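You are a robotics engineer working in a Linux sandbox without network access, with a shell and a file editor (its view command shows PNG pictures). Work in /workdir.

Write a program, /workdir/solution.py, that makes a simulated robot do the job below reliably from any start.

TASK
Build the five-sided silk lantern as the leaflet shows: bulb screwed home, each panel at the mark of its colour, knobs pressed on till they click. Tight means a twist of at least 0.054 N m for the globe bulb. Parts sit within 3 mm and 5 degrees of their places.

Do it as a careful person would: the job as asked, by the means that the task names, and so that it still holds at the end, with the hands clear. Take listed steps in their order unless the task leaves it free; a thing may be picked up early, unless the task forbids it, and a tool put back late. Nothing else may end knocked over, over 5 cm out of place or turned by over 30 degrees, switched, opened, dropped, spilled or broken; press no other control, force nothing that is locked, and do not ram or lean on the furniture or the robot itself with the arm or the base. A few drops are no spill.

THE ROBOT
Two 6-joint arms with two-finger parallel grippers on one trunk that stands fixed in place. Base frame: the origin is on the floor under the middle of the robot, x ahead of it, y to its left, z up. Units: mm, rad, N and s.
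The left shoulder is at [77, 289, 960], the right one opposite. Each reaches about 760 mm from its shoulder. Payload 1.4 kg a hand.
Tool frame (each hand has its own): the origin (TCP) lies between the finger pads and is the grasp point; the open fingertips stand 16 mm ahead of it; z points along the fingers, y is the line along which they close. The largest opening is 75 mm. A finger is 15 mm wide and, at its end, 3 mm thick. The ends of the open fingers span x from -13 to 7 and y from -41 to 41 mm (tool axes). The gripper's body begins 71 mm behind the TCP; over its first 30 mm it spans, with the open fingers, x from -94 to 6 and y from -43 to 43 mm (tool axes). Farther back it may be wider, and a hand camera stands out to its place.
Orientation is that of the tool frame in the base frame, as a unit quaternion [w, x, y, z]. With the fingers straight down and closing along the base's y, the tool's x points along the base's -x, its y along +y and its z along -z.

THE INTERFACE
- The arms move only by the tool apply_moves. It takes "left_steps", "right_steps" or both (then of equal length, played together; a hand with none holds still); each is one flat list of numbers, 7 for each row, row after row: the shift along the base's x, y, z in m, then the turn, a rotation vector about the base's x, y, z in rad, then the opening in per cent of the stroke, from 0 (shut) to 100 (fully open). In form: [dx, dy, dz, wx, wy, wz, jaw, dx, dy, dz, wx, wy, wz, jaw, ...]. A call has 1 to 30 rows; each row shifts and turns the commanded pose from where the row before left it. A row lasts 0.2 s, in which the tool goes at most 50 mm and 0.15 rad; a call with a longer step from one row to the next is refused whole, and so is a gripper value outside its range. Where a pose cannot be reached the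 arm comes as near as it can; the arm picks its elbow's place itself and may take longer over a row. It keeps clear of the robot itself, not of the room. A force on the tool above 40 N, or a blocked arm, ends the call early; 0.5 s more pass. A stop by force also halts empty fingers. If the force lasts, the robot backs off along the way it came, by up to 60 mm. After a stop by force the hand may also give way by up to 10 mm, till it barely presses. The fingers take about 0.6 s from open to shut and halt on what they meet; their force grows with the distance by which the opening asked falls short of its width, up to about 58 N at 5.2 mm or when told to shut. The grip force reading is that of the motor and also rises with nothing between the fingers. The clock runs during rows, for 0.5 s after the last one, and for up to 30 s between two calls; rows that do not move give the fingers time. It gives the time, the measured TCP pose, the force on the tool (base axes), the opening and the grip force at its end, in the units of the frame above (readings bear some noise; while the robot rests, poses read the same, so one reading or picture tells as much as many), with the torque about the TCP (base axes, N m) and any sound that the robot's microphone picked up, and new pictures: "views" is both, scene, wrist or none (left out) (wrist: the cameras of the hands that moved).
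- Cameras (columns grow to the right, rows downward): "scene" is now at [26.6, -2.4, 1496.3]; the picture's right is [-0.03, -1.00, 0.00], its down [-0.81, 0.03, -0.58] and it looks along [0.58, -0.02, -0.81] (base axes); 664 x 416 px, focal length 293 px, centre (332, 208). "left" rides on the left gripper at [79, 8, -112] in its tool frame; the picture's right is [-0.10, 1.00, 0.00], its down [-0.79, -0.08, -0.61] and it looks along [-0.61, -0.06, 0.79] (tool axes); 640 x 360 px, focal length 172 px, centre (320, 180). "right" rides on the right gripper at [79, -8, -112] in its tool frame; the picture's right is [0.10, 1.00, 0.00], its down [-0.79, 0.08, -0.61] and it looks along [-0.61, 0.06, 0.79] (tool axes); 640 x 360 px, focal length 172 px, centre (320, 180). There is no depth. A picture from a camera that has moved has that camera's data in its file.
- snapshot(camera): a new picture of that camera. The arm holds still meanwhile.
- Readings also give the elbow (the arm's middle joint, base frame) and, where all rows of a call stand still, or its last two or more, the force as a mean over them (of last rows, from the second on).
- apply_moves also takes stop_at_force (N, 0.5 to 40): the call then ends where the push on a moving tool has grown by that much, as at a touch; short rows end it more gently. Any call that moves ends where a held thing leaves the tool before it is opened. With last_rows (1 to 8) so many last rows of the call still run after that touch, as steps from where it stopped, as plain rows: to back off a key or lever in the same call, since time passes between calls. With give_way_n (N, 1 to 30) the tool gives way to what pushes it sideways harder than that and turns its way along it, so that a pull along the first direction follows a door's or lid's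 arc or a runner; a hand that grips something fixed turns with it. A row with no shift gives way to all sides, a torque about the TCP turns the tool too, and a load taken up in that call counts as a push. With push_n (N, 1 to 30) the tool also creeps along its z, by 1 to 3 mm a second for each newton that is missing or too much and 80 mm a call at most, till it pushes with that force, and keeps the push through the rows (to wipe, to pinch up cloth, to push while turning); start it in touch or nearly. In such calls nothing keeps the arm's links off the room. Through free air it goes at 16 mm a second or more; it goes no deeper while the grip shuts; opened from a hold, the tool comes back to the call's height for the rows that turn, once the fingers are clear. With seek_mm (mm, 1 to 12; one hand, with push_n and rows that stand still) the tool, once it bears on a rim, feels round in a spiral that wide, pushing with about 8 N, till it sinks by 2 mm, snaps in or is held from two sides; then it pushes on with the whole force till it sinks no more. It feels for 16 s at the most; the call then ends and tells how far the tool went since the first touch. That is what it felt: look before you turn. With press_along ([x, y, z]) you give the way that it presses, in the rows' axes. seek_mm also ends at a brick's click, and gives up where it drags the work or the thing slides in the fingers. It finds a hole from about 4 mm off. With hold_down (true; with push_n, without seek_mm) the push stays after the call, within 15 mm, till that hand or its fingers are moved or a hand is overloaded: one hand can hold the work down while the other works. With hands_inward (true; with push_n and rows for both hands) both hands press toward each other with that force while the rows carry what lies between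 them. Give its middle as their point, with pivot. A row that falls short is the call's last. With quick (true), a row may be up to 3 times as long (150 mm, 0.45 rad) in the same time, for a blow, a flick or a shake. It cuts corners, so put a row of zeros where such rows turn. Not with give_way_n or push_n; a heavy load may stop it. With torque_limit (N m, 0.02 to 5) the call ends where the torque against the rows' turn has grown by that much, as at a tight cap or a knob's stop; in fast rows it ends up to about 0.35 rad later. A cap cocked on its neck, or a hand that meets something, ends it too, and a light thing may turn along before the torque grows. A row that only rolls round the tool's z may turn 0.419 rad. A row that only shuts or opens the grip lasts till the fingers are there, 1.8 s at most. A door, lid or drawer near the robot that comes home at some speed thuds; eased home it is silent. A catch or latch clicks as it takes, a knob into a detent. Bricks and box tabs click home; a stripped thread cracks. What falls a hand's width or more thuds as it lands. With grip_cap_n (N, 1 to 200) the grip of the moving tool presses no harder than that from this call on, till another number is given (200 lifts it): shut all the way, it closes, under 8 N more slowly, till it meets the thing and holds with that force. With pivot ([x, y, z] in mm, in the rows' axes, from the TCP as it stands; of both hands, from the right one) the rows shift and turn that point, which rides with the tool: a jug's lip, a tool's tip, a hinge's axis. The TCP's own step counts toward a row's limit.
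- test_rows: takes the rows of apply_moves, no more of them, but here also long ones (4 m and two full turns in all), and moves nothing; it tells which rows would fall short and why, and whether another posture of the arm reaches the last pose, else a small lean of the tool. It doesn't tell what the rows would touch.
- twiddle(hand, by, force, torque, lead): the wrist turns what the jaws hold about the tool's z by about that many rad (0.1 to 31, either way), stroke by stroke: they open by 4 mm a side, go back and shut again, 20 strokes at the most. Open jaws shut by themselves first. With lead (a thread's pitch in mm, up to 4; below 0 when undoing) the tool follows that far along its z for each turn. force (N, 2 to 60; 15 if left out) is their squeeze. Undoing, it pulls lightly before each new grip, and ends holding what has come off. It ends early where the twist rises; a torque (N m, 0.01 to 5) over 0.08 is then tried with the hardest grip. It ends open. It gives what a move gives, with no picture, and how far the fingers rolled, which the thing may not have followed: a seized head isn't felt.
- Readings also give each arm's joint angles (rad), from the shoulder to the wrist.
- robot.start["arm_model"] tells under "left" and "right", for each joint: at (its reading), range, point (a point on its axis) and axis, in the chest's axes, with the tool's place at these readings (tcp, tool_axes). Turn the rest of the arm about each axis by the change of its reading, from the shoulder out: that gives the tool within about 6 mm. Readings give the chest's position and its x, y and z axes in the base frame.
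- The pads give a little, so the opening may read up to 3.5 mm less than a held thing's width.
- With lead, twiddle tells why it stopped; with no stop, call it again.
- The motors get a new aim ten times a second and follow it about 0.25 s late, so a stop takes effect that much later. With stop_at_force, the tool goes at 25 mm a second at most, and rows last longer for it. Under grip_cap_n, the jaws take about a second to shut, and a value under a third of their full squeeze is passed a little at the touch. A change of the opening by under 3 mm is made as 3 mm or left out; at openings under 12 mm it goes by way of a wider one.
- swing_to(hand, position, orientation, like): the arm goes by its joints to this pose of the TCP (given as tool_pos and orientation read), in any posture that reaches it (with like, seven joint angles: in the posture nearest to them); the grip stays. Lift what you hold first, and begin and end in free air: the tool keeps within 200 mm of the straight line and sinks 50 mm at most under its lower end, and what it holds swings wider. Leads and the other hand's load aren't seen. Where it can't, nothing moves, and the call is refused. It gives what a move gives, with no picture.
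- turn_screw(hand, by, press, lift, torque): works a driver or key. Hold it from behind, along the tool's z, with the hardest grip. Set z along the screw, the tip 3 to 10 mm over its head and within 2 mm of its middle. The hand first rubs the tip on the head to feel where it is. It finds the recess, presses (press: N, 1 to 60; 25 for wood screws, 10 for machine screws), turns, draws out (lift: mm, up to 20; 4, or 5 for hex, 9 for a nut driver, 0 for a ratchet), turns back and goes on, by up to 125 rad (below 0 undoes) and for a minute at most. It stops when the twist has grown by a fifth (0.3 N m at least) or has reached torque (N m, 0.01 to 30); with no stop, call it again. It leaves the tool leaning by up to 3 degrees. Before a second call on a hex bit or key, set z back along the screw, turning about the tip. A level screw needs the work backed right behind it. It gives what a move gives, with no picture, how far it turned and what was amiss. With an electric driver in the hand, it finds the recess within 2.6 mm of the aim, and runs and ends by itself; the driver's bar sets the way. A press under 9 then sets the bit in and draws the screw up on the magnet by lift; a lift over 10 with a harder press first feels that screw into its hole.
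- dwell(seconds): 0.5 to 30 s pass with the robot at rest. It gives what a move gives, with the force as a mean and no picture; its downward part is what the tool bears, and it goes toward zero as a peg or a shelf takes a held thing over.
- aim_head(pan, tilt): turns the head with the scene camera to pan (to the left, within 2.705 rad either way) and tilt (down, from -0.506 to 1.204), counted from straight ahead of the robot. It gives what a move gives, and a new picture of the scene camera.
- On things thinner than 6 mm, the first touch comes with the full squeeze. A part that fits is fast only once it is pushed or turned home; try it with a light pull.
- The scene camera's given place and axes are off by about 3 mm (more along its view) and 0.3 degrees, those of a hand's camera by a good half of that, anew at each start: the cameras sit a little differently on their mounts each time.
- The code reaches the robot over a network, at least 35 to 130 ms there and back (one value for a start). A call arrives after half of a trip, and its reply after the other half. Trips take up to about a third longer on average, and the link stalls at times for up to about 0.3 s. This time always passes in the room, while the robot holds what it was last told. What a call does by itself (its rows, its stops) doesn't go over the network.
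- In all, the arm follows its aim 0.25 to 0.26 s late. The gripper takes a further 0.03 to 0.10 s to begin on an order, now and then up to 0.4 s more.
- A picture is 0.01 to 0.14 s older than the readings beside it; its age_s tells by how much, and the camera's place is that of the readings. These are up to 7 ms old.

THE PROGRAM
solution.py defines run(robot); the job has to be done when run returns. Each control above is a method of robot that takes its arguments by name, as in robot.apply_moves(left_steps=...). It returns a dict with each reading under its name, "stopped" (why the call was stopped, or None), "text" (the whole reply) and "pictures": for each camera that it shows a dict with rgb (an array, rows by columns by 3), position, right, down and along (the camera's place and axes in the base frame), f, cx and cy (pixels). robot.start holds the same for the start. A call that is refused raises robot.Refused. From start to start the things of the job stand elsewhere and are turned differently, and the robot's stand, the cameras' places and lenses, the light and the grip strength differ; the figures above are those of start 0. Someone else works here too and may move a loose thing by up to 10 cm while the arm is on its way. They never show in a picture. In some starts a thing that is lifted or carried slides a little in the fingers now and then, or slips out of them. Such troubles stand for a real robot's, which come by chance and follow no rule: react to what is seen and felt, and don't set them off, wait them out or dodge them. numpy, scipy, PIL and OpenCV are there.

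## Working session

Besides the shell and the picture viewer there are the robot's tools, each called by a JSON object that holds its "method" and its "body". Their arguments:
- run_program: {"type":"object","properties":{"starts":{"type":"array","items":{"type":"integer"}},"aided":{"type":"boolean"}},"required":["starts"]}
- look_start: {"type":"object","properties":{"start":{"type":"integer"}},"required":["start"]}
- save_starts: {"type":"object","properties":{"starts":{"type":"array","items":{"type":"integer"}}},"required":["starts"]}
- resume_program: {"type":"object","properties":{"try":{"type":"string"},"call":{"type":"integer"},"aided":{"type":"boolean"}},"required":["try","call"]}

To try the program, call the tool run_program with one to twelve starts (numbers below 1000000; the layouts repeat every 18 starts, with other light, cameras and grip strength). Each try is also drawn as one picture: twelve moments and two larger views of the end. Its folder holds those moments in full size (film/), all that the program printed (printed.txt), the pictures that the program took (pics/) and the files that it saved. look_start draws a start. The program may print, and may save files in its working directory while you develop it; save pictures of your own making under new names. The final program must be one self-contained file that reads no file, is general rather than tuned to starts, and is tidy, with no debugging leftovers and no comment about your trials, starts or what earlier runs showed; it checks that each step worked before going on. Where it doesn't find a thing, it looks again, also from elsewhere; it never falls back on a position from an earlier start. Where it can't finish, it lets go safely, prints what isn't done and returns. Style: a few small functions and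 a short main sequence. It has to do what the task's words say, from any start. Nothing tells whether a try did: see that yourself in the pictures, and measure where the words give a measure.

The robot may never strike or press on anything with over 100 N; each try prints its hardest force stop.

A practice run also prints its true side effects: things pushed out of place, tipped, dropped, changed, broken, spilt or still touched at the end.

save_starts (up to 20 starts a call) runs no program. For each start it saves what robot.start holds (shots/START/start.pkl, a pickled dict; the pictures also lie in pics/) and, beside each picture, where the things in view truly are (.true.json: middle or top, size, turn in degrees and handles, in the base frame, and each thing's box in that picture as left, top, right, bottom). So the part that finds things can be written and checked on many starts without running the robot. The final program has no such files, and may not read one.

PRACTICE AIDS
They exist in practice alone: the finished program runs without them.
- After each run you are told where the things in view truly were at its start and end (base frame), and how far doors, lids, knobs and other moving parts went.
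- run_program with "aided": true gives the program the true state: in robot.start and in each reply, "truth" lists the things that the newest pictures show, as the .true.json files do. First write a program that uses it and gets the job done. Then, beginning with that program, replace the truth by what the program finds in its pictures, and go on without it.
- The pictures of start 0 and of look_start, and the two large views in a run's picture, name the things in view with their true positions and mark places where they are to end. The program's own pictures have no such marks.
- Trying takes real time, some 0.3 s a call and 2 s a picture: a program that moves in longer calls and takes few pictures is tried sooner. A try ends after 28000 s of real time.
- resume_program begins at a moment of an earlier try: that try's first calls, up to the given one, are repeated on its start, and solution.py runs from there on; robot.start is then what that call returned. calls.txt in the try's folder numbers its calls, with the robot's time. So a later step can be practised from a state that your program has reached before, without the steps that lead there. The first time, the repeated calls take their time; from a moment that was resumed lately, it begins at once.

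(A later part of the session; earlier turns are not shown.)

```bash
cd /workdir && cat src/p5*.py src/p6*.py src/p7*.py
```

```text
# ---------------------------------------------------------------- the room, and ways through it

# Balls that cover an arm: the link that carries each, its centre there and its radius.
ARM_BALLS = np.array([[2, 120, 0, 60, 40], [2, 185, 0, 60, 40], [3, 0, 0, 0, 42], [4, 48, 0, 0, 38], [4, -20, 0, 0, 34],
                      [6, -44, 0, -135, 38], [6, 35, 0, -122, 26], [6, 84, 0, -120, 28],
                      *[[6, x, y, -92, 24] for x in (-74, -44, -14) for y in (-28, 28)]])
# Sections of a finger: height in the tool frame, thickness, and where its back edge is.
FINGER = ((14.5, 3, -6), (8, 4.5, -9), (0, 6, -14), (-10, 8.5, -21), (-20, 12, -32), (-32, 17, -45), (-48, 23, -62))
# The robot keeps these wider balls off its trunk.
GUARD_BALLS = np.array([[3, 0, 0, 0, 50], [4, -15, 0, 0, 34], [6, 83, 0, -118, 30],
                        *[[6, x, sign * y, z, r] for sign in (-1, 1)
                          for x, y, z, r in ((-11, 39, -49, 34), (-70, 31, -65, 42), (0, 22, 14, 18))]])
TRUNK = Shape().body(box_corners((-300, 160), (-430, 430), (600, 860)))
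for y in (-300, 300):
    TRUNK.body(np.r_[polygon(12, 58, 800), polygon(12, 58, 1015)] + [60, y, 0])


# How far a thing may be from where it is thought to be: mm and degrees, along and about its own level axes.
FIRM, LOOSE, SEATED = (0.7, 0.7, 0.05, 0.02, 0.02, 0.4), (4, 4, 0.1, 0.05, 0.05, 2), (0.7, 0.7, 1.0, 1.2, 1.2, 0.5)
DRAGGED, ANY_SLIP = (4, 4, 2, 2.5, 2.5, 12), (4, 0.4, 4, 0.2, 3, 0.3)


class Thing:
    """Something in the room. It may stand on another thing; a part also has a kind, and is seated once built in."""

    def __init__(self, name, shape, pose, play=LOOSE, kind=None, on=None):
        self.name, self.shape, self.pose, self.play, self.kind, self.on = name, shape, pose, play, kind, on
        self.seated, self.clarity, self.blanks = False, 0.0, []

    def doubt(self, play=None):
        return spread(play or self.play, upright(self.pose[:3, 3], heading(self.pose[:3, 1]) - math.pi / 2))


def arm_balls(opening, load=()):
    """Balls that cover an arm with its fingers, and the points of a load in the tool frame."""
    fingers = [[6, x, sign * (opening + thick) / 2, z, thick / 2]
               for z, thick, back in FINGER for x in np.linspace(back, 6 - thick / 2, 3) for sign in (-1, 1)]
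    return np.array([*ARM_BALLS, *fingers, *[[6, *point, 2] for point in load]])


def carried(arm, postures, balls, offsets):
    """Centres and radii of an arm's balls in these postures."""
    frames = np.stack(links(arm.side, postures + offsets[:6]), -3)[..., balls[:, 0].astype(int), :3, :]
    return np.einsum("...ij,...j", frames, np.c_[balls[:, 1:4], np.ones(len(balls))]) + offsets[6:], balls[:, 4]


def bulk(arm):
    """The room that an arm takes up, and needs for going down."""
    centres, radii = carried(arm, arm.q, arm_balls(arm.opening), arm.offsets)
    points = np.vstack([centres + (radii[:, None] + 10) * way for way in (*np.eye(3), *-np.eye(3))])
    return Thing("arm", Shape().body(np.r_[points, points - 140 * UP]), np.eye(4))


class Room:
    """The two arms, of which one works while the other is parked or looks on, the loose things and the furniture."""

    def __init__(self, robot):
        self.robot, self.things, self.furniture = robot, [], []
        self.left, self.right = self.arms = Arm(robot, "left"), Arm(robot, "right")
        self.left.other, self.right.other = self.right, self.left
        self.parked, self.watched, self.doubt = set(), None, np.zeros((24, 24))

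    def add(self, *details, **more):
        self.things.append(Thing(*details, **more))
        return self.things[-1]

    def family(self, thing):
        return [thing] + [rider for other in self.things if other.on is thing for rider in self.family(other)]

    def whole(self, thing, members=None):
        return Group(*[(member.shape, inv(thing.pose) @ member.pose) for member in members or self.family(thing)])

    def move(self, thing, pose):
        change = pose @ inv(thing.pose)
        for member in self.family(thing):
            member.pose = change @ member.pose

    def solids(self, *but):
        """What may block a camera's view: the things and the hands."""
        hands = [gripper_shape(arm.opening + 1).solids(arm.pose, 1.0) for arm in self.arms]
        return sum([thing.shape.solids(thing.pose, 0.7) for thing in self.things if thing not in but] + hands, [])

    def see(self, arm, thing, play=None):
        """Find a thing near its place in the hand's picture; a Kalman filter shares the surprise between it and the arms."""
        if play or thing is not self.watched:
            self.watched, self.doubt = thing, block_diag(self.doubt[:18, :18], thing.doubt(play))
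        self.doubt += block_diag(np.diag(np.r_[self.left.drift, self.right.drift]), 0.04 * thing.doubt())
        self.left.drift[:] = self.right.drift[:] = 0
        shows = np.hstack([-each.sway(thing.pose[:3, 3]) * (each is arm) for each in self.arms] + [np.eye(6)])
        firm = [member for member in self.family(thing) if member is thing or member.play[3] < 2.5]
        total, before = shows @ self.doubt @ shows.T, arm.pose
        fit = locate(arm.look(), self.solids(*firm), self.whole(thing, firm), thing.pose, total)
        if fit.good:
            gain = self.doubt @ shows.T @ np.linalg.inv(total)
            for each, change in zip(self.arms, np.split(gain[:18] @ twist_to(thing.pose, fit.pose), 2)):
                each.correct(change)
            self.doubt -= gain @ (total - fit.covariance) @ gain.T
            self.move(thing, arm.pose @ inv(before) @ fit.pose)
        return fit.good

    def see_held(self, arm, looker, slip):
        """Follow the held part's pose in the fingers; a jump is believed only where it suits the picture much better."""
        part = arm.held
        task, doubt = (looker.look(), self.solids(part), part.shape, part.pose), spread(slip, arm.pose, part.pose)
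        fit = max(Fit(*task, doubt / 12, reaches=(2.5, 2, 1.5)), locate(*task, doubt, tries=3),
                  key=lambda fit: fit.share - 0.04 * min(np.linalg.norm(twist_to(fit.pose, part.pose)), 3))
        if fit.share > 0.35:
            part.pose, arm.hold = fit.pose, inv(arm.pose) @ fit.pose
            arm.hold_doubt = np.linalg.inv(fit.information + np.linalg.inv(spread(ANY_SLIP, arm.pose, part.pose)))
        return fit.share > 0.35

    def clearance(self, arm, postures, opening, load=(), but=(), also=()):
        """For each posture, the gap between the arm and all else; the fingertips may come down to the table."""
        centres, radii = carried(arm, postures, arm_balls(opening, load), arm.offsets)
        gaps = centres[..., 2] - TABLE + np.where(radii < 4, 12, 0)
        for thing in (*self.things, *self.furniture, *also):
            if thing not in but and thing is not arm.held:
                gaps = np.minimum(gaps, thing.shape.distance(thing.pose, centres))
        guards, widths = carried(arm, postures, GUARD_BALLS, np.zeros(9))
        return np.minimum((gaps - radii).min(-1), (TRUNK.distance(np.eye(4), guards) - widths).min(-1))

    def cost(self, arm, tools, opening, care=4.0, **obstacles):
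        """How awkward tool poses are: leaning, near a joint's limit or near things; infinite where impossible."""
        postures = arm.posture(tools)
        cost = 1 + tools[..., 2, 2] + (0.06 / np.maximum(leeway(postures) - 0.05, 1e-6)) ** 2
        fair = cost < 6
        if fair.any():
            cost[fair] += (care / np.maximum(self.clearance(arm, postures[fair], opening, **obstacles), 1e-6)) ** 2
        return np.where(cost < 12, cost, np.inf)

    def route(self, arm, goal, margin):
        """Postures that lead to the goal posture past everything, from a roadmap that is checked as needed."""
        load = place(arm.hold, arm.held.shape.filling()) if arm.held else ()
        opening = max(arm.opening, 0 if arm.held else arm.jaw)
        also, ends = [bulk(other) for other in self.arms if other is not arm and other.name not in self.parked], np.array([arm.q, goal])
        at_ends = self.clearance(arm, ends, opening, load, also=also) - 1.5

        def free(postures):
            allowed = (at_ends + 2.5 * margin * np.abs(postures[:, None] - ends).max(-1)).min(1)
            return self.clearance(arm, postures, opening, load, also=also) > np.minimum(allowed, margin)

        random, nodes = np.random.default_rng(0), ends
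        blocked = set()
        for scatter in (0.0, 0.12, 0.25, 0.4, 0.6):
            fresh = ends[0] + random.uniform(-0.1, 1.1, (150, 1)) * (goal - ends[0]) + random.normal(0, scatter, (150, 6))
            fresh = fresh[leeway(fresh) > 0.05][:150 * (scatter > 0)]
            nodes = np.r_[nodes, fresh[free(fresh)]] if len(fresh) else nodes
            lengths = np.linalg.norm((nodes[:, None] - nodes) * [1, 1, 1, 0.5, 0.5, 0.25], axis=2) + 0.15
            for _ in range(80):
                for a, b in blocked:
                    lengths[a, b] = lengths[b, a] = np.inf
                before, path = dijkstra(lengths, indices=1, return_predecessors=True)[1], [0]
                while path[-1] != 1 and before[path[-1]] >= 0:
                    path.append(before[path[-1]])
                if path[-1] != 1:
                    break
                bad = [(a, b) for a, b in zip(path, path[1:])
                       if not free(np.linspace(nodes[a], nodes[b], int(lengths[a, b] / 0.025))).all()]
                if not bad:
                    return nodes[path[1:]]
                blocked.update(bad)
        return None

    def go(self, arm, pose, jaw=None):
        """Take the tool to a pose in free air, with the other arm out of the way."""
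        self.park(arm.other)
        self.travel(arm, pose, jaw)

    def park(self, arm):
        if arm.name not in self.parked:
            self.travel(arm, hand_pose((225, 470 * arm.side, 990), 0))
            self.parked.add(arm.name)

    def travel(self, arm, pose, jaw=None):
        arm.jaw, arm.way_out, goal = arm.jaw if jaw is None else jaw, None, arm.posture(pose)
        if arm.adrift:
            arm.swing(arm.q)
        for margin in (16.0, 8.0) if leeway(goal) > 0 else ():
            path = self.route(arm, goal, margin)
            if path is not None:
                self.parked.discard(arm.name)
                return arm.follow([q for q in path for _ in range(2)][:-1])
        raise Setback("no way for the %s arm" % arm.name)


# ---------------------------------------------------------------- finding the parts

AWAY = upright((5000, 0, TABLE))
CLEAR = {"base": 0.25, "ring": 0.35, "panel rack": 0.05, "post rack": 0.12, "bulb": 0.25, "holder": 0.12, "knob": 0.5}


def stock(room):
    """Enter all the things of the job, as yet far away."""
    room.base = room.add("base", BASE, AWAY, FIRM, BASES)
    room.ring = room.add("ring", RING, AWAY, kind=RINGS)
    rack = room.add("panel rack", PANEL_RACK, AWAY)
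    room.panels = [room.add("panel", PANELS["silk"], AWAY @ slot, (0.5, 1, 0.3, 3, 0.2, 1), SILKS, rack) for slot in PANEL_SLOTS]
    rack = room.add("post rack", POST_RACK, AWAY)
    room.posts = [room.add("post", POST, AWAY @ bore, (1, 1, 0.3, 2, 2, 1), POSTS, rack) for bore in POST_BORES]
    room.bulb = room.add("bulb", BULB, AWAY @ LYING_BULB, (5, 5, 0.2, 0.1, 0.5, 8), BULBS)
    room.holder = room.add("holder", HOLDER, AWAY)
    room.knobs = [room.add("knob", KNOB, AWAY, kind=KNOBS) for _ in range(5)]


def missing(room):
    return [thing for thing in room.things if thing.on is None and thing.pose[0, 3] > 2000]


def head_picture(room, pan=0.0, tilt=1.0):
    for arm in room.arms:
        room.park(arm)
    return Picture(room.robot.aim_head(pan=pan, tilt=tilt)["pictures"]["scene"])


def best_fit(picture, shape, poses, others=()):
    """The best pose near any of these, and how clearly the shape shows there."""
    found = []
    for pose in poses:
        fit = locate(picture, others, shape, pose, spread((5, 5, 0.1, 0.05, 0.05, 4)), 0.7, 2)
        outline = shape.outline(fit.pose, picture.eye, others)
        found.append((fit.pose, fit.share * scores(picture, outline, fit.pose[:3, 3], np.zeros((1, 6)), (1.5, 2.5))[0]))
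    return max(found, key=lambda pair: pair[1])


def find_table(room, picture):
    """Find the leaflet, and from it the table's corner and the furniture."""
    cells = [upright((x, y, TABLE), rad(yaw)) for x in range(350, 900, 100) for y in range(50, 750, 100)
             for yaw in range(-18, 19, 6)]
    leaflet, _ = best_fit(picture, LEAFLET, scan(picture, LEAFLET, cells, 10)[:4])
    room.table = locate(picture, TRUNK.solids(np.eye(4), 5), TABLE_TOP, leaflet @ shift(-342, 25), spread((12, 15, 0.1, 0.05, 0.05, 2))).pose
    room.furniture += [Thing("leaflet", LEAFLET_STAND, leaflet), Thing("furniture", furniture_shape(), room.table)]


def table_gaps(room, points, but=()):
    """How far points on the table are from its edges and from other things."""
    x, y, _ = np.moveaxis(place(inv(room.table), points), -1, 0)
    gaps = [thing.shape.distance(thing.pose, points + 8 * UP) for thing in room.things + room.furniture if thing not in but]
    return np.min([*gaps, x + 22, 18 - y], 0)


def spot(room, thing, picture):
    """Search the free part of the work place for a thing, but for places where a hand has looked in vain."""
    def allowed(cell, shifts):
        points = place(cell, np.mean(thing.shape.corners, 0)) * [1, 1, 0] + TABLE * UP + shifts
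        fresh = [np.linalg.norm(points - blank, axis=1) > 15 for blank in thing.blanks]
        return np.all([table_gaps(room, points, room.family(thing)) > 12, *fresh], 0)

    rest = shift(*-thing.pose[:2, 3]) @ thing.pose
    yaws = range(0, 360, 12) if rest[2, 2] < 0.9 else [0] if thing.shape in (KNOB, HOLDER) else range(-35, 36, 7)
    shape, others = room.whole(thing), room.solids(*room.family(thing))
    cells = [upright(place(room.table, (x, y, -TABLE)), rad(yaw)) @ rest
             for x in range(30, 400, 100) for y in range(-30, -1000, -100) for yaw in yaws]
    step = 4 if np.ptp(thing.shape.corners) < 100 else 8
    pose, thing.clarity = best_fit(picture, shape, scan(picture, shape, cells, step, others, allowed)[:5], others)
    if thing.clarity > CLEAR[thing.name]:
        room.move(thing, pose)
    return thing.clarity > CLEAR[thing.name]


def colour_votes(picture, patches):
    """How much each patch of points looks like each of the five colours."""
    pixels = picture.pixels(np.array(patches))
    return np.array([picture.likeness(LAYER[colour], pixels).mean(1) for colour in COLOURS]).T


def matched(votes):
    return [COLOURS[k] for k in linear_sum_assignment(np.sqrt(votes), maximize=True)[1]]


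def survey(room):
    picture = head_picture(room)
    find_table(room, picture)
    stock(room)
    for thing in missing(room):
        spot(room, thing, picture)


# ---------------------------------------------------------------- choosing an arm and a grasp

STAND_OFF, HOVER, DETOUR = 55.0, 28.0, 2.5
Move = namedtuple("Move", "cost arm grasp start end")


def holding_costs(room, arm, part, poses, grasps, lift):
    """How awkward it is to take or leave a part, for each of its poses and each grasp."""
    kind, tools = part.kind, poses[:, None] @ grasps
    costs = np.zeros(tools.shape[:2])
    yielding = [panel for panel in room.panels if kind is SILKS and not panel.seated]
    for poses, opening, most in ((raised(tools, lift), kind.width, np.inf), (tools, kind.opening, np.inf),
                                 (tools, kind.width, np.inf), (tools @ shift(z=-STAND_OFF), kind.opening, np.inf),
                                 (raised(tools, lift + 20), kind.width, 3.0)):
        fair = np.isfinite(costs)
        costs[fair] += np.minimum(room.cost(arm, poses[fair], opening, but=[part, *yielding]), most) / 4
    return costs


def best_move(room, part, start, ends, entry=0.0):
    """The least awkward way to take a part from its pose to one of the ends in one grasp, or in the one it is held in."""
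    moves, kind, holders = [], part.kind, [arm for arm in room.arms if arm.held is part]
    ends = (np.reshape(ends, (-1, 1, 4, 4)) @ kind.turns).reshape(-1, 4, 4)
    for arm in holders or room.arms:
        grasps = inv(arm.hold)[None] if holders else kind.grasps
        picks = np.zeros((1, 1)) if holders else holding_costs(room, arm, part, start @ kind.turns, grasps, kind.lift)
        puts = holding_costs(room, arm, part, ends, grasps, entry + 8)
        costs = picks.min(0) + puts.min(0)
        k = costs.argmin()
        moves.append(Move(costs[k], arm, grasps[k], start @ kind.turns[picks[:, k].argmin()], ends[puts[:, k].argmin()]))
    return min(moves, key=lambda move: move.cost)


def stops(room, part):
    """Poses in which a part can be left to be taken anew: turned where it stands, or where both arms reach it."""
    if part.on:
        return [part.pose @ turn(2, rad(angle)) for angle in (-90, -60, 60, 90) if part.kind is POSTS]
    points = box_corners(range(230, 520, 20), range(-160, 300, 20), [TABLE])
    points = points[table_gaps(room, points, [part]) > np.ptp(part.shape.corners) / 2 + 25]
    points = sorted(points, key=lambda point: np.linalg.norm(point - shoulder(-1)))[:6:3]
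    rest = shift(*-part.pose[:3, 3] * [1, 1, 0]) @ part.pose
    middle = place(rest, np.mean(part.shape.corners, 0))
    return [upright((*point[:2], 0), rad(yaw)) @ shift(*-middle[:2]) @ rest
            for point in points for yaw in range(0, 360, 60 if part.kind is BULBS else 360)]


def next_move(room, part, seats):
    """The move to a seat if one grasp will do, else the move to a stop on the way."""
    direct = best_move(room, part, part.pose, seats, part.kind.entry)
    ways = [(direct.cost, direct)]
    for stop in stops(room, part) if direct.cost > DETOUR + 1 else []:
        first = best_move(room, part, part.pose, stop)
        ways.append((DETOUR + first.cost + best_move(room, part, stop, seats, part.kind.entry).cost, first))
    cost, move = min(ways, key=lambda way: way[0])
    if cost == np.inf:
        raise Setback("no grasp takes the %s to its place" % part.name)
    return move, move is direct


def work_place(room):
    """Where the base can be slid to so that the right arm reaches all its sides and the left all its corners."""
    here = room.base.pose[:3, 3]
    points = np.r_[[here], box_corners(range(280, 560, 8), range(-220, 120, 8), [TABLE])]
    right, left = (np.linalg.norm(points[:, :2] - shoulder(side)[:2], axis=1) for side in (-1, 1))
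    costs = np.maximum(right - 345, 0) + 0.7 * np.maximum(left - 510, 0) + 0.1 * np.linalg.norm(points - here, axis=1)
    for point in points[costs.argsort()]:
        facing = heading(shoulder(-1) - point) - heading(room.base.pose[:3, 0])
        swing = min((wrapped(facing + rad(angle), FIFTH) for angle in (-27, 27)), key=abs)
        poses = [nudged(room.base.pose, share * np.r_[point - here, 0, 0, swing]) for share in (0.4, 0.7, 1.0)]
        rim = place(np.array(poses), np.vstack([np.linspace(*polygon(5, 106)[[k - 1, k]], 9) for k in range(5)]))
        if np.all(table_gaps(room, rim, [room.base]).min(1) > [4, 8, 12]):
            return poses[-1]
    return room.base.pose
```

```bash
cd /workdir && cat src/p8*.py src/p9*.py
```

```text
# ---------------------------------------------------------------- handling the parts

PECKS, SPOTS = 10, box_corners(np.arange(-5, 5.1, 0.5), np.arange(-5, 5.1, 0.5), [0])


def sight(room, arm, thing, play=None):
    if not room.see(arm, thing, play):
        raise Setback("the %s is not where it was" % thing.name, thing)


def view(room, arm, point, distance, yaws=range(0, 360, 15)):
    """Take a hand to where its camera looks down on a point."""
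    tools = hand_poses(point, yaws, range(0, 41, 10)) @ shift(z=-distance)
    room.go(arm, tools[room.cost(arm, tools, arm.opening, 20.0).argmin()])


def look_on(room, arm):
    """A hand sees a tall part only end on: bring the other one to where it sees the part's side, and what lies below."""
    other, frame = arm.other, upright(arm.held.pose[:3, 3], heading(arm.pose[:3, 1]) - math.pi / 2)
    angles, downs, distances = box_corners(np.radians([*range(-45, 46, 15), *range(135, 226, 15)]), (0.2, 0.6), (190, 240)).T
    eyes = place(frame, np.c_[np.sin(angles), np.cos(angles), downs] * (distances / np.hypot(1, downs))[:, None])
    tools = hand_poses((0, 0, 0), range(0, 360, 15), range(0, 51, 10))
    tools = np.array([shift(*eye) for eye in eyes])[:, None] @ tools @ shift(*-other.mount[:3, 3])
    points = place(inv(tools), place(frame, box_corners((-45, 0, 45), [0], (-110, -40, 30, 110))))
    ahead = place(inv(other.mount), points)
    blocked = hidden(points.reshape(-1, 3), other.mount[:3, 3], gripper_shape(other.opening).solids(np.eye(4), 3))
    seen = np.all(np.abs(ahead[..., :2]) < ahead[..., 2:] * [1.6, 0.95], -1) & ~blocked.reshape(points.shape[:-1])
    costs = 8 * (1 - seen.mean(-1)) + (2 * np.sin(angles) ** 2 + distances / 100)[:, None]
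    fair = seen.mean(-1) > 0.7
    costs = costs[fair] + room.cost(other, tools[fair], other.opening, 30.0, also=[bulk(arm)])
    for k in costs.argsort()[:min(3, np.isfinite(costs).sum())]:
        if room.route(other, other.posture(tools[fair][k]), 16.0) is not None:
            return room.travel(other, tools[fair][k])


def close_in(room, arm, part, grasp):
    """Bring the open hand to a grasp, given in the part's frame, looking at the part on the way."""
    room.go(arm, part.pose @ grasp @ shift(z=-STAND_OFF), part.kind.opening)
    arm.way_out = arm.pose
    for distance in (38.0, 0.0):
        if part.on:
            sight(room, arm, part.on)
        if part.kind is SILKS:
            room.see(arm, part)
        else:
            sight(room, arm, part)
        goal = part.pose @ grasp @ shift(z=-distance)
        arm.glide(goal, 12 if distance else 6)
        arm.settle(goal, 1.5 if distance else 1.0)


def take(room, part, move):
    arm, kind = move.arm, part.kind
    part.pose = move.start
    close_in(room, arm, part, move.grasp)
    error = twist_to(np.eye(4), inv(part.pose @ move.grasp) @ arm.pose)
    arm.grip(0, grip_cap_n=kind.squeeze)
    arm.held, arm.hold = part, inv(move.grasp @ nudged(np.eye(4), error * [1, 0, 1, 0, 1, 0]))
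    if not arm.grips:
        arm.held = None
        raise Setback("the fingers missed the %s" % part.name)
    arm.way_out = raised(arm.pose, kind.entry + 8 if part.play is SEATED else kind.lift)


def let_go(arm, kind):
    arm.held, arm.way_out = None, arm.pose @ shift(z=-STAND_OFF)
    arm.grip(kind.opening)
    arm.withdraw()


def check_hold(room, arm):
    """See how the part sits in the fingers; a panel shows too little of itself for that."""
    if not (arm.grips and (arm.held.kind is SILKS or room.see_held(arm, arm, arm.held.kind.slip))):
        raise Setback("the %s slipped" % arm.held.name)


def take_aim(room, arm, host):
    """See afresh where the host is and how the part sits in the fingers, with the other hand's camera too if it looks on."""
    arm.hold_doubt = spread(ANY_SLIP, arm.pose, arm.held.pose)
    if host:
        sight(room, arm, host)
    if arm.other.name not in room.parked and room.see(arm.other, host):
        room.see_held(arm, arm.other, ANY_SLIP)
    check_hold(room, arm)


def height(arm, seat):
    return arm.held.pose[2, 3] - seat[2, 3]


def feel_tip(arm, seat):
    """The held part's tip rests on its seat's rim: correct the part's pose in the way that the picture left open."""
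    part = arm.held.pose
    rates = np.r_[UP, np.cross(part[:3, 2] * arm.held.kind.tip, UP)]
    leaning = arm.hold_doubt @ rates
    gap = np.clip(arm.held.kind.entry - height(arm, seat), -3, 3)
    arm.held.pose = nudged(part, 0.8 * gap * leaning / (rates @ leaning))
    arm.hold = inv(arm.pose) @ arm.held.pose


def peck(arm, seat, belief):
    """Set the held part's tip down where its way in most likely is; if it doesn't go in there, that grows less likely."""
    kind, spot = arm.held.kind, SPOTS[belief.argmax()]
    arm.settle(seat @ shift(*spot + kind.entry * UP) @ inv(arm.hold), 0.6, place(arm.hold, kind.tip * UP), 7, True)
    arm.dip(height(arm, seat) - kind.entry + 2)
    arm.dip(6)
    if height(arm, seat) < kind.entry - 4.5:
        return True
    feel_tip(arm, seat)
    trail = np.linspace(spot, place(inv(seat) @ arm.held.pose, kind.tip * UP), 8)
    belief *= 1 - 0.85 * np.exp(-((SPOTS - trail[:, None])[..., :2] ** 2).sum(2).min(0) / 1.5)
    arm.dip(height(arm, seat) - kind.entry - 3)
    return False


def sink(arm, seat):
    """Lower the held part all the way into its seat, stirring where it catches."""
    catches = 0
    while catches < 3 and np.linalg.norm(twist_to(seat, arm.held.pose)[:2]) < 7:
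        before = height(arm, seat)
        arm.glide(raised(seat, max(before - 30, -2)) @ inv(arm.hold), 6)
        if height(arm, seat) < 2 or before - 2 < height(arm, seat) < 5:
            return True
        if height(arm, seat) > before - 2:
            arm.stir(raised(seat, before) @ inv(arm.hold), np.zeros(3), 3, rad(2), 4)
            catches += 1
    return False


def enter(room, arm, host, at, hover):
    """Peck at the seat until the held part goes in; after every few pecks in vain, rise and take a better aim."""
    kind, across = arm.held.kind, (inv(host.pose @ at) @ arm.pose)[:3, 1]
    belief = np.exp(-((SPOTS ** 2).sum(1) + (SPOTS @ across) ** 2) / 7)
    for attempt in range(PECKS):
        arm.way_out = raised(host.pose @ at, kind.entry + 6) @ inv(arm.hold)
        arm.glide(arm.way_out, 6)
        blocked = arm.force[2] > 3.0
        if not blocked:
            take_aim(room, arm, host)
            if peck(arm, host.pose @ at, belief) and sink(arm, host.pose @ at):
                return
        if blocked or attempt % 3 == 1:
            arm.withdraw()
            arm.glide(hover(), 8)
            if (kind is SILKS or kind is POSTS) and arm.other.name in room.parked:
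                look_on(room, arm)
                belief = belief ** 0.3
            take_aim(room, arm, host)
            arm.settle(hover(), 1.5)
    raise Setback("the %s does not go in" % arm.held.name)


def put(room, arm, host, at, entry):
    """Carry the held part to a pose in the host's frame, or in the room's if there is no host, and set it in."""
    def tool(up, aside=0.0):
        return raised((host.pose if host else np.eye(4)) @ at, entry + up) @ shift(y=aside) @ inv(arm.hold)

    arm.withdraw()
    arm.held.on = None
    check_hold(room, arm)
    hovers = [(HOVER, 0), *itertools.product((HOVER, 19, 10), (-22, 22))]
    best = np.argmin(room.cost(arm, np.array([tool(*hover) for hover in hovers]), arm.opening) + [0, 1, 1, 2, 2, 3, 3])
    room.go(arm, tool(*hovers[best]))
    take_aim(room, arm, host)
    arm.settle(tool(*hovers[best]), 1.5)
    if host:
        enter(room, arm, host, at, lambda: tool(*hovers[best]))
    else:
        sink(arm, at)


def swivel(arm, end):
    """Turn the held part where it stands."""
    arm.glide(raised(end, 1.5) @ inv(arm.hold), 20)
    arm.settle(raised(end, 1.5) @ inv(arm.hold), 1.0)


def bring(room, part, host, seats):
    """Take a part to the handiest of these seats on the host, leaving it on the way if need be; the hand keeps hold of it."""
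    for _ in range(3):
        move, direct = next_move(room, part, host.pose @ seats)
        arm, at = move.arm, inv(host.pose) @ move.end
        if not arm.held:
            take(room, part, move)
        if direct:
            put(room, arm, host, at, part.kind.entry)
            return arm, at
        if part.on:
            swivel(arm, move.end)
        else:
            put(room, arm, None, move.end, 0.0)
        let_go(arm, part.kind)
    raise Setback("the %s cannot be taken to its place" % part.name)


def nestle(arm):
    arm.bear(3.0)
    arm.bear(0.0)


def press(arm):
    """Press the held knob down harder and harder until it clicks."""
    for push in range(8, 37, 4):
        arm.bear(push)
        if "click" in arm.reply["text"]:
            return arm.bear(0.0)
    arm.bear(0.0)
    raise Setback("the knob does not click")


def build_in(room, part, host, seats, finish=nestle):
    """Set a part into one of the seats, let go of it, and see that it stays there."""
    arm, at = bring(room, part, host, np.array(seats))
    finish(arm)
    let_go(arm, part.kind)
    part.on, part.play = host, SEATED
    sight(room, arm, room.base)
    part.pose = host.pose @ at
    seen = room.see(arm, part) or part.kind is SILKS
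    if not seen or np.linalg.norm(twist_to(host.pose @ at, part.pose).reshape(2, 3) / [[3.0], [rad(5)]], axis=1).max() > 1:
        raise Setback("the %s is not home" % part.name)
    part.pose, part.seated = host.pose @ at, True


# ---------------------------------------------------------------- the steps of the leaflet

def get_bearings(room):
    """Let each hand look at the base, which shows how far off its readings are, and read the colours of the marks."""
    votes, patch = 0, box_corners(range(-12, 13, 4), (-14, -12, -10), [0])
    for arm in room.arms:
        view(room, arm, place(room.base.pose, DECK * UP), 130)
        arm.calibrate()
        sight(room, arm, room.base)
        votes += colour_votes(arm.look(), [place(room.base.pose @ side(k), patch) for k in range(5)])
    room.marks = matched(votes)


def slide_base(room):
    """Slide the base by its socket to where both arms can work on it; the hand has to lead it, as it lags behind."""
    base = room.base
    goal = lead = work_place(room)

    def placed():
        return np.abs(twist_to(base.pose, goal) / [9, 9, 99, 1, 1, rad(5)]).max() < 1

    if placed():
        return
    _, arm, grasp, _, _ = best_move(room, base, base.pose, goal)
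    close_in(room, arm, base, grasp)
    arm.grip(0, grip_cap_n=BASES.squeeze)
    for _ in range(5):
        hold, arm.way_out = inv(arm.pose) @ base.pose, lead @ grasp @ shift(z=-STAND_OFF)
        arm.glide(lead @ grasp, 8, push=-5.0)
        base.pose = set_down(arm.pose @ hold)
        room.see(arm, base, DRAGGED)
        if placed():
            break
        lead = nudged(lead, twist_to(base.pose, goal).clip(*np.outer((-1, 1), [8, 8, 0, 0, 0, 0.3])))
    arm.bear(0.0)
    let_go(arm, BASES)
    sight(room, arm, base, DRAGGED)
    base.pose = set_down(base.pose)
    sight(room, arm, base, LOOSE)


def set_bulb(room):
    build_in(room, room.bulb, room.base, [shift(z=BULB_CAUGHT)])


def screw_bulb(room):
    """Turn the bulb stroke by stroke, with a grip so light that it slips before the thread could strip."""
    bulb, arm = room.bulb, room.right
    middle = heading(bulb.pose[:3, 3] - shoulder(arm.side))

    def tool(angle):
        return hand_pose(place(room.base.pose, (BULB_CAUGHT - 2 + GLOBE_HEIGHT) * UP), middle + rad(angle))

    room.go(arm, raised(tool(0), STAND_OFF), BULBS.opening)
    sight(room, arm, room.base)
    arm.way_out = arm.pose
    arm.glide(tool(0), 8)
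    for stroke in range(8):
        arm.follow([arm.posture(tool(angle)) for angle in range(-80 * (stroke > 0), 81, 16)])
        arm.settle(tool(80), 1.0)
        arm.grip(0, grip_cap_n=8 if stroke < 6 else 12)
        twists = []
        for angle in range(80, -80, -16):
            arm.follow([arm.posture(tool(angle - part)) for part in (5, 11, 16)], rest=2)
            twists.append(arm.twist)
            if len(twists) > 1 and min(twists[-2:]) > 0.09:
                let_go(arm, BULBS)
                bulb.pose = room.base.pose @ shift(z=BULB_HOME)
                return sight(room, arm, bulb)
        arm.grip(BULBS.opening)
    raise Setback("the bulb does not get tight")


def vacant(room, host, seats):
    taken = [thing.pose[:3, 3] for thing in room.things if thing.seated]
    return [at for at in seats if np.linalg.norm(taken - (host.pose @ at)[:3, 3], axis=1).min() > 6]


def set_post(room):
    """Set the next post of the rack into the farthest empty hole."""
    holes = vacant(room, room.base, [corner(k) for k in range(5)])
    farthest = max(holes, key=lambda at: np.linalg.norm((room.base.pose @ at)[:3, 3] - shoulder(-1)))
    build_in(room, next(post for post in room.posts if not post.seated), room.base, [farthest])


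def read_colours(room):
    rack, arm = room.panels[0].on, room.right
    yaw = round(math.degrees(heading(rack.pose[:3, 0])))
    view(room, arm, place(rack.pose, (0, 0, 110)), 70, yaw + np.array([-50, -40, -30, 30, 40, 50]))
    sight(room, arm, rack)
    for panel in room.panels:
        room.see(arm, panel)
    patch = box_corners(range(-32, 33, 4), [0], (100, 104, 108))
    votes = colour_votes(arm.look(), [place(panel.pose, patch) for panel in room.panels])
    for panel, colour in zip(room.panels, matched(votes)):
        panel.name, panel.shape = colour + " panel", PANELS[colour]


def set_panel(room):
    panel = next(panel for panel in room.panels if not panel.seated)
    build_in(room, panel, room.base, [side(room.marks.index(panel.name.split()[0]))])


def set_ring(room):
    build_in(room, room.ring, room.base, [shift(z=DECK + POST_HEIGHT)])


def set_knob(room):
    """Press the knob that has most room round it on the pin that suits it best."""
    def space(knob):
        return (knob in [arm.held for arm in room.arms], knob not in missing(room),
                table_gaps(room, knob.pose[None, :3, 3], [knob])[0])

    knob = max((knob for knob in room.knobs if not knob.seated), key=space)
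    if knob in missing(room):
        search(room, knob)
    pins = vacant(room, room.ring, [shift(*point) for point in polygon(5, HOLE_RADIUS, RING_HEIGHT)])
    build_in(room, knob, room.ring, pins, press)


# ---------------------------------------------------------------- setbacks, and the main sequence

def search(room, thing):
    """Look for a thing with the head, and then with the hands from several places over the table."""
    if spot(room, thing, head_picture(room)):
        return
    for x, y in ((230, 180), (230, 0), (380, 250), (230, -180), (380, -100), (330, -380)):
        arm = room.left if y >= 0 else room.right
        view(room, arm, (x, y, TABLE), 170)
        if spot(room, thing, arm.look()):
            return
    raise Setback("the %s is nowhere to be seen" % thing.name)


def back_off(room):
    """Take the hands out of what they were at, and note what they have lost."""
    for arm in room.arms:
        if arm.adrift:
            arm.swing(arm.q)
        if arm.held and not arm.grips:
            arm.held.on, arm.held.pose, arm.held = None, AWAY, None
        if arm.name not in room.parked:
            arm.grip(arm.jaw if arm.held else max(arm.jaw, arm.opening + 12))
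            arm.withdraw()


def persist(room, step):
    """Do a step; after a setback, back off, find anew what was astray and try again."""
    astray = None
    for attempt in range(TRIES):
        try:
            if attempt:
                back_off(room)
            if astray and astray.on is None:
                search(room, astray)
            return step(room)
        except Setback as setback:
            if attempt == TRIES - 1:
                raise
            print("Trying again, as", setback)
            astray = setback.astray


TRIES = 4
STEPS = [get_bearings, slide_base, set_bulb, screw_bulb, *[set_post] * 5, read_colours, *[set_panel] * 5, set_ring, *[set_knob] * 5]
```

```bash
cd /workdir; cat dev/x0.py dev/e17.py dev/mk.sh dev/ed.py dev/st.py
```

```text
# ---- experiment helpers
import sys,pickle,io,base64,zlib,time,traceback
np.set_printoptions(precision=1,suppress=True,linewidth=200)
LOG=[]; CUR={}
DEG=np.array([1,1,1,57.3,57.3,57.3])
def fmt(v): return '['+' '.join('%.1f'%x for x in v)+']'
TXT=[]
def say(*a,loud=False):
    TXT.append(' '.join(map(str,(CUR['robot'].n,*a))))
    if loud: print(TXT[-1][:200] if 'Traceback' not in TXT[-1] else TXT[-1])
class Rec:
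    """robot wrapper that logs"""
    def __init__(s,robot): s._r=robot; s.start=robot.start; s.Refused=robot.Refused; s.n=0; s.truth=robot.start.get('truth'); LOG.append(dict(robot.start,call='start',n=0)); CUR['robot']=s
    def __getattr__(s,k):
        f=getattr(s._r,k)
        def g(**kw):
            r=f(**kw); s.n+=1
            if r.get('truth'): s.truth=r['truth']
            e=dict(r,call=k,n=s.n,kw={a:b for a,b in kw.items() if 'steps' not in a})
            e['pictures']={c:dict(p,rgb=cv2.imencode('.png',np.asarray(p['rgb'],np.uint8))[1]) for c,p in r['pictures'].items()}
            LOG.append(e)
            extra=[l for l in r['text'].split('\n') if l and not l.startswith(('time','left_','right_','chest','head','left joints','right joints','stops so far'))]
            if r.get('stopped') or (extra and k not in('snapshot','aim_head')): say('  [%s]'%k,r.get('stopped') or '',*extra,loud=True)
            return r
        return g
def things(T,name): return [t for t in T or [] if name in t['name']]
def truth_base(t): return upright(t['centre'],rad(t['yaw']+90))@shift(-10.13,0,-30)
def save(): pickle.dump(LOG,open('log.pkl','wb')); open('say.txt','w').write('\n'.join(TXT)+'\n')
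def guard(f):
    def run(robot):
        try: f(Rec(robot))
        except Setback as e: say('SETBACK',e,[f.name for f in traceback.extract_tb(e.__traceback__) if f.name not in('g','run')],loud=True)
        except Exception: say(traceback.format_exc()[-1000:],loud=True)
        finally: save()
    return run
_locate=locate; _fi=Fit.__init__
def _fi2(s,*a,**k): _fi(s,*a,**k); CUR.setdefault('fits',[]).append(s); del CUR['fits'][:-8]
Fit.__init__=_fi2
def locate(pic,oth,shape,expected,cov,*a,**k):
    f=_locate(pic,oth,shape,expected,cov,*a,**k); CUR['fit']=(f,[(pic,oth)],shape,expected); CUR['cov']=cov; return f
_pi=Picture.__init__
def _pi2(s,data):
    _pi(s,data); s.entry=next((r for r in reversed(LOG) if r['pictures']),None)
Picture.__init__=_pi2
def _logfit(tag,own=None):
    f,views,shape,E=CUR['fit']; names={id(v):k for k,v in _named().items()}
    for pic,oth in views:
        e=pic.entry
        e.setdefault('fits',[]).append((tag,pic.pixels(shape.outline(f.pose,pic.eye,oth)[0]),pic.pixels(shape.outline(E,pic.eye,oth)[0]))); e['cam']=pic.pose.copy()
        e.setdefault('refit',[]).append(dict(tag=tag,members=[(names.get(id(m)),at) for m,at in getattr(shape,'members',[(shape,np.eye(4))])],E=E,cov=CUR['cov'],others=[o.astype(np.float32) for o in oth],cam=pic.pose.copy(),pose=f.pose,share=f.share,count=f.count,mates=[p.entry['n'] for p,_ in views]))
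    d=twist_to(E,f.pose) if own is None else twist_to(inv(own)@E,inv(own)@f.pose)
    say('   ',tag,'%d/%.2f'%(f.count,f.share),fmt(d*DEG),'' if f.good else 'BAD')
_see,_held=Room.see,Room.see_held
def see(s,arm,thing,*a,**k):
    r=_see(s,arm,thing,*a,**k); _logfit(arm.name[0]+' see '+thing.name); return r
def see_held(s,arm,looker,*a,**k):
    CUR['fits']=[]; r=_held(s,arm,looker,*a,**k)
    if r: CUR['fit']=(min(CUR['fits'],key=lambda f:np.abs(f.pose-arm.pose@arm.hold).sum()),*CUR['fit'][1:])
    _logfit(looker.name[0]+' held '+arm.held.name,arm.pose); return r
Room.see,Room.see_held=see,see_held
def wrap(name,before=None,after=None,owner=None):
    f=getattr(owner,name) if owner else globals()[name]
    def g(*a,**k):
        if before: before(*a,**k)
        r=f(*a,**k)
        if after: after(r,*a,**k)
        return r
    setattr(owner,name,g) if owner else globals().__setitem__(name,g)
lean=lambda P: round(math.degrees(math.acos(np.clip(-P[2,2],-1,1))))
wrap('take',lambda room,part,m: say('TAKE',part.name,m.arm.name,'cost %.1f'%m.cost,'lean',lean(m.start@m.grasp),lean(m.end@m.grasp),fmt(m.start[:3,3])),lambda r,room,part,m: say('  gripped',m.arm.opening,fmt(twist_to(inv(m.grasp),m.arm.hold)*DEG),'F',fmt(m.arm.force)))
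def relp(arm,seat,tag):
    t=twist_to(np.eye(4),inv(seat)@arm.pose@arm.hold)*DEG; say('  ',tag,fmt(t),'F',fmt(seat[:3,:3].T@arm.force),'o',arm.opening); return t[2]
wrap('enter',lambda room,arm,host,at,*a: CUR.__setitem__('seat',lambda: host.pose@at))
def _rel(tag): return lambda r,arm,*a,**k: relp(arm,CUR['seat'](),tag) if arm.held and CUR.get('seat') is not None else None
wrap('glide',None,_rel('glide'),Arm); wrap('stir',None,_rel('STIR'),Arm); wrap('bear',None,_rel('bear'),Arm); wrap('dip',None,_rel('dip'),Arm); wrap('settle',None,_rel('settle'),Arm)
wrap('let_go',lambda *a,**k: CUR.__setitem__('seat',None))
_follow=Arm.follow
def follow(s,postures,push=0.0,**k):
    q0,a0=s.q,s.aim
    try: _follow(s,postures,push,**k)
    finally: LOG[-1]['follow']=dict(arm=s.name,q0=q0,aim0=a0,goal=np.array(postures),aim=s.aim,q=s.q,push=push,force=s.force,held=s.held and s.held.name)
Arm.follow=follow
def _named():
    out={k:v for k,v in globals().items() if isinstance(v,(Shape,Kind))}
    for k,v in list(globals().items()):
        if isinstance(v,dict) and k.isupper() and k!='CUR': out.update({(k,c):s for c,s in v.items() if isinstance(s,Shape)})
    return out
def checkpoint(room,tag):
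    names={id(v):k for k,v in _named().items()}; names[id(room.robot)]='robot'
    if LOG[-1]['call']=='snapshot': room.left.read(room.robot.dwell(seconds=0.5))
    class P(pickle.Pickler):
        def persistent_id(s,o):
            if isinstance(o,type) and o.__name__ in globals() and globals()[o.__name__] is o and o.__module__==Room.__module__: return ('class',o.__name__)
            if isinstance(o,dict) and 'pictures' in o: return 'reply'
            if isinstance(o,Picture): return 'none'
            return names.get(id(o))
    buf=io.BytesIO(); P(buf).dump(room); LOG[-1].setdefault('ck',{})[tag]=(room.robot.n,base64.b85encode(zlib.compress(buf.getvalue()))); say('CHECKPOINT',tag)
def restore(robot):
    named=_named(); named.update(robot=robot,reply=robot.start,none=None)
    class U(pickle.Unpickler):
        def persistent_load(s,k): return globals()[k[1]] if k[0]=='class' else named[k]
    robot.n=STATE[0]; LOG[0]['n']=robot.n
    return U(io.BytesIO(zlib.decompress(base64.b85decode(STATE[1])))).load()
def report(room,key):
    T=room.robot.truth; b=things(T,'base')
    if not b: return
    B=truth_base(b[0])
    say('   truth',*['%s %s y%d t%s;'%(t['name'].split()[0 if 'panel' in t['name'] else -1],fmt(place(inv(B),np.array(t['centre']))),wrapped(t['yaw']-b[0]['yaw']-90,360),t.get('tilt')) for t in things(T,key) if np.linalg.norm(np.array(t['centre'][:2])-B[:2,3])<110])

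_print=print
def print(*a):
    e=sys.exc_info()[1]
    if a[0]=='Trying again, as': say('SETBACK',e,[f.name for f in traceback.extract_tb(e.__traceback__) if f.name not in('g','run','persist')])
    _print(*[str(x)[:150] if a[0]=='Trying again, as' else x for x in a])
_travel=Room.travel
def travel(s,arm,pose,jaw=None):
    try: _travel(s,arm,pose,jaw)
    except Setback as e:
        if 'no way' in str(e): g=arm.posture(pose); say('NOWAY',fmt(arm.q*57.3),fmt(g*57.3),'leeway %.2f'%leeway(g),fmt(s.clearance(arm,np.array([arm.q,g]),arm.opening,place(arm.hold,arm.held.shape.filling()) if arm.held else ())))
        raise
Room.travel=travel
wrap('look_on',None,lambda r,room,arm: say('  witness at',fmt(place(inv(arm.held.pose)@arm.other.pose,arm.other.mount[:3,3])),'lean',lean(arm.other.pose)))
wrap('calibrate',None,lambda r,arm: say('  calibrate',arm.name,CUR['fit'][0].count,'%.2f'%CUR['fit'][0].share,fmt(twist_to(np.eye(4),inv(arm.pose)@CUR['fit'][0].pose)*DEG)),Arm)
@guard
def run(robot):
    if 'STATE' in globals(): room=restore(robot)
    else: room=Room(robot); survey(room); room.done=0; say([(t.name,round(t.clarity,2)) for t in room.things if t.on is None]); checkpoint(room,'survey')
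    for k in range(room.done,len(STEPS)):
        f=STEPS[k]; persist(room,f); room.done=k+1; report(room,f.__name__.split('_')[1]); checkpoint(room,'s%d'%k)
        if f in (get_bearings,read_colours): say(room.marks,[p.name for p in room.panels])
    say('ALL DONE',loud=True)
#!/bin/bash
# mk.sh eN [run tag]
cd /workdir; cat src/p*.py dev/x0.py dev/$1.py > solution.py
if [ -n "$2" ]; then python - "$2" "$3" >> solution.py <<'PY'
import sys,pickle,glob
n,_,st=sys.argv[1].partition(':')
for r in pickle.load(open(glob.glob(f'/workdir/runs/{int(n):03d}_start{st or "*"}/log.pkl')[0],'rb')):
    if sys.argv[2] in r.get('ck',{}): s=r['ck'][sys.argv[2]]
print('STATE=',repr(s)); print('resume at call',s[0],file=sys.stderr)
PY
fi
python -c "import ast;ast.parse(open('solution.py').read())"
def sub(f,a,b):
    import glob
    f=glob.glob('/workdir/src/%s*'%f)[0] if '/' not in f else f
    s=open(f).read(); assert s.count(a)==1,(f,a,s.count(a)); open(f,'w').write(s.replace(a,b))
import sys,glob,re
# st.py run: per-part summary
for d in sorted(glob.glob('/workdir/runs/%03d_start*'%int(sys.argv[1])),key=lambda d:int(d.split('start')[1])):
    out=[]; cur=None
    for l in open(d+'/say.txt'):
        w=l.split()
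        if len(w)<2: continue
        if w[1]=='TAKE': cur=[(w[2][:2] if w[3]!='panel' else w[2][0].upper())+('L' if 'left' in w else ''),0,'']; out.append(cur)
        elif cur is None: continue
        elif w[1]=='dip' and prev=='settle': cur[1]+=1
        elif w[1]=='STIR': cur[2]+='s'
        elif w[1]=='witness': cur[2]+='w'
        elif w[1]=='SETBACK': cur[2]+='!(%s@%s)'%(l.split('SETBACK')[1].split('[')[0].strip()[:50],w[0])
        elif w[1] in('ALL',): cur[2]+=' DONE'
        prev=w[1]
    print(d.split('start')[1]+':',' '.join('%s%s%s'%(a,b or '',c) for a,b,c in out),'| calls',l.split()[0])
```

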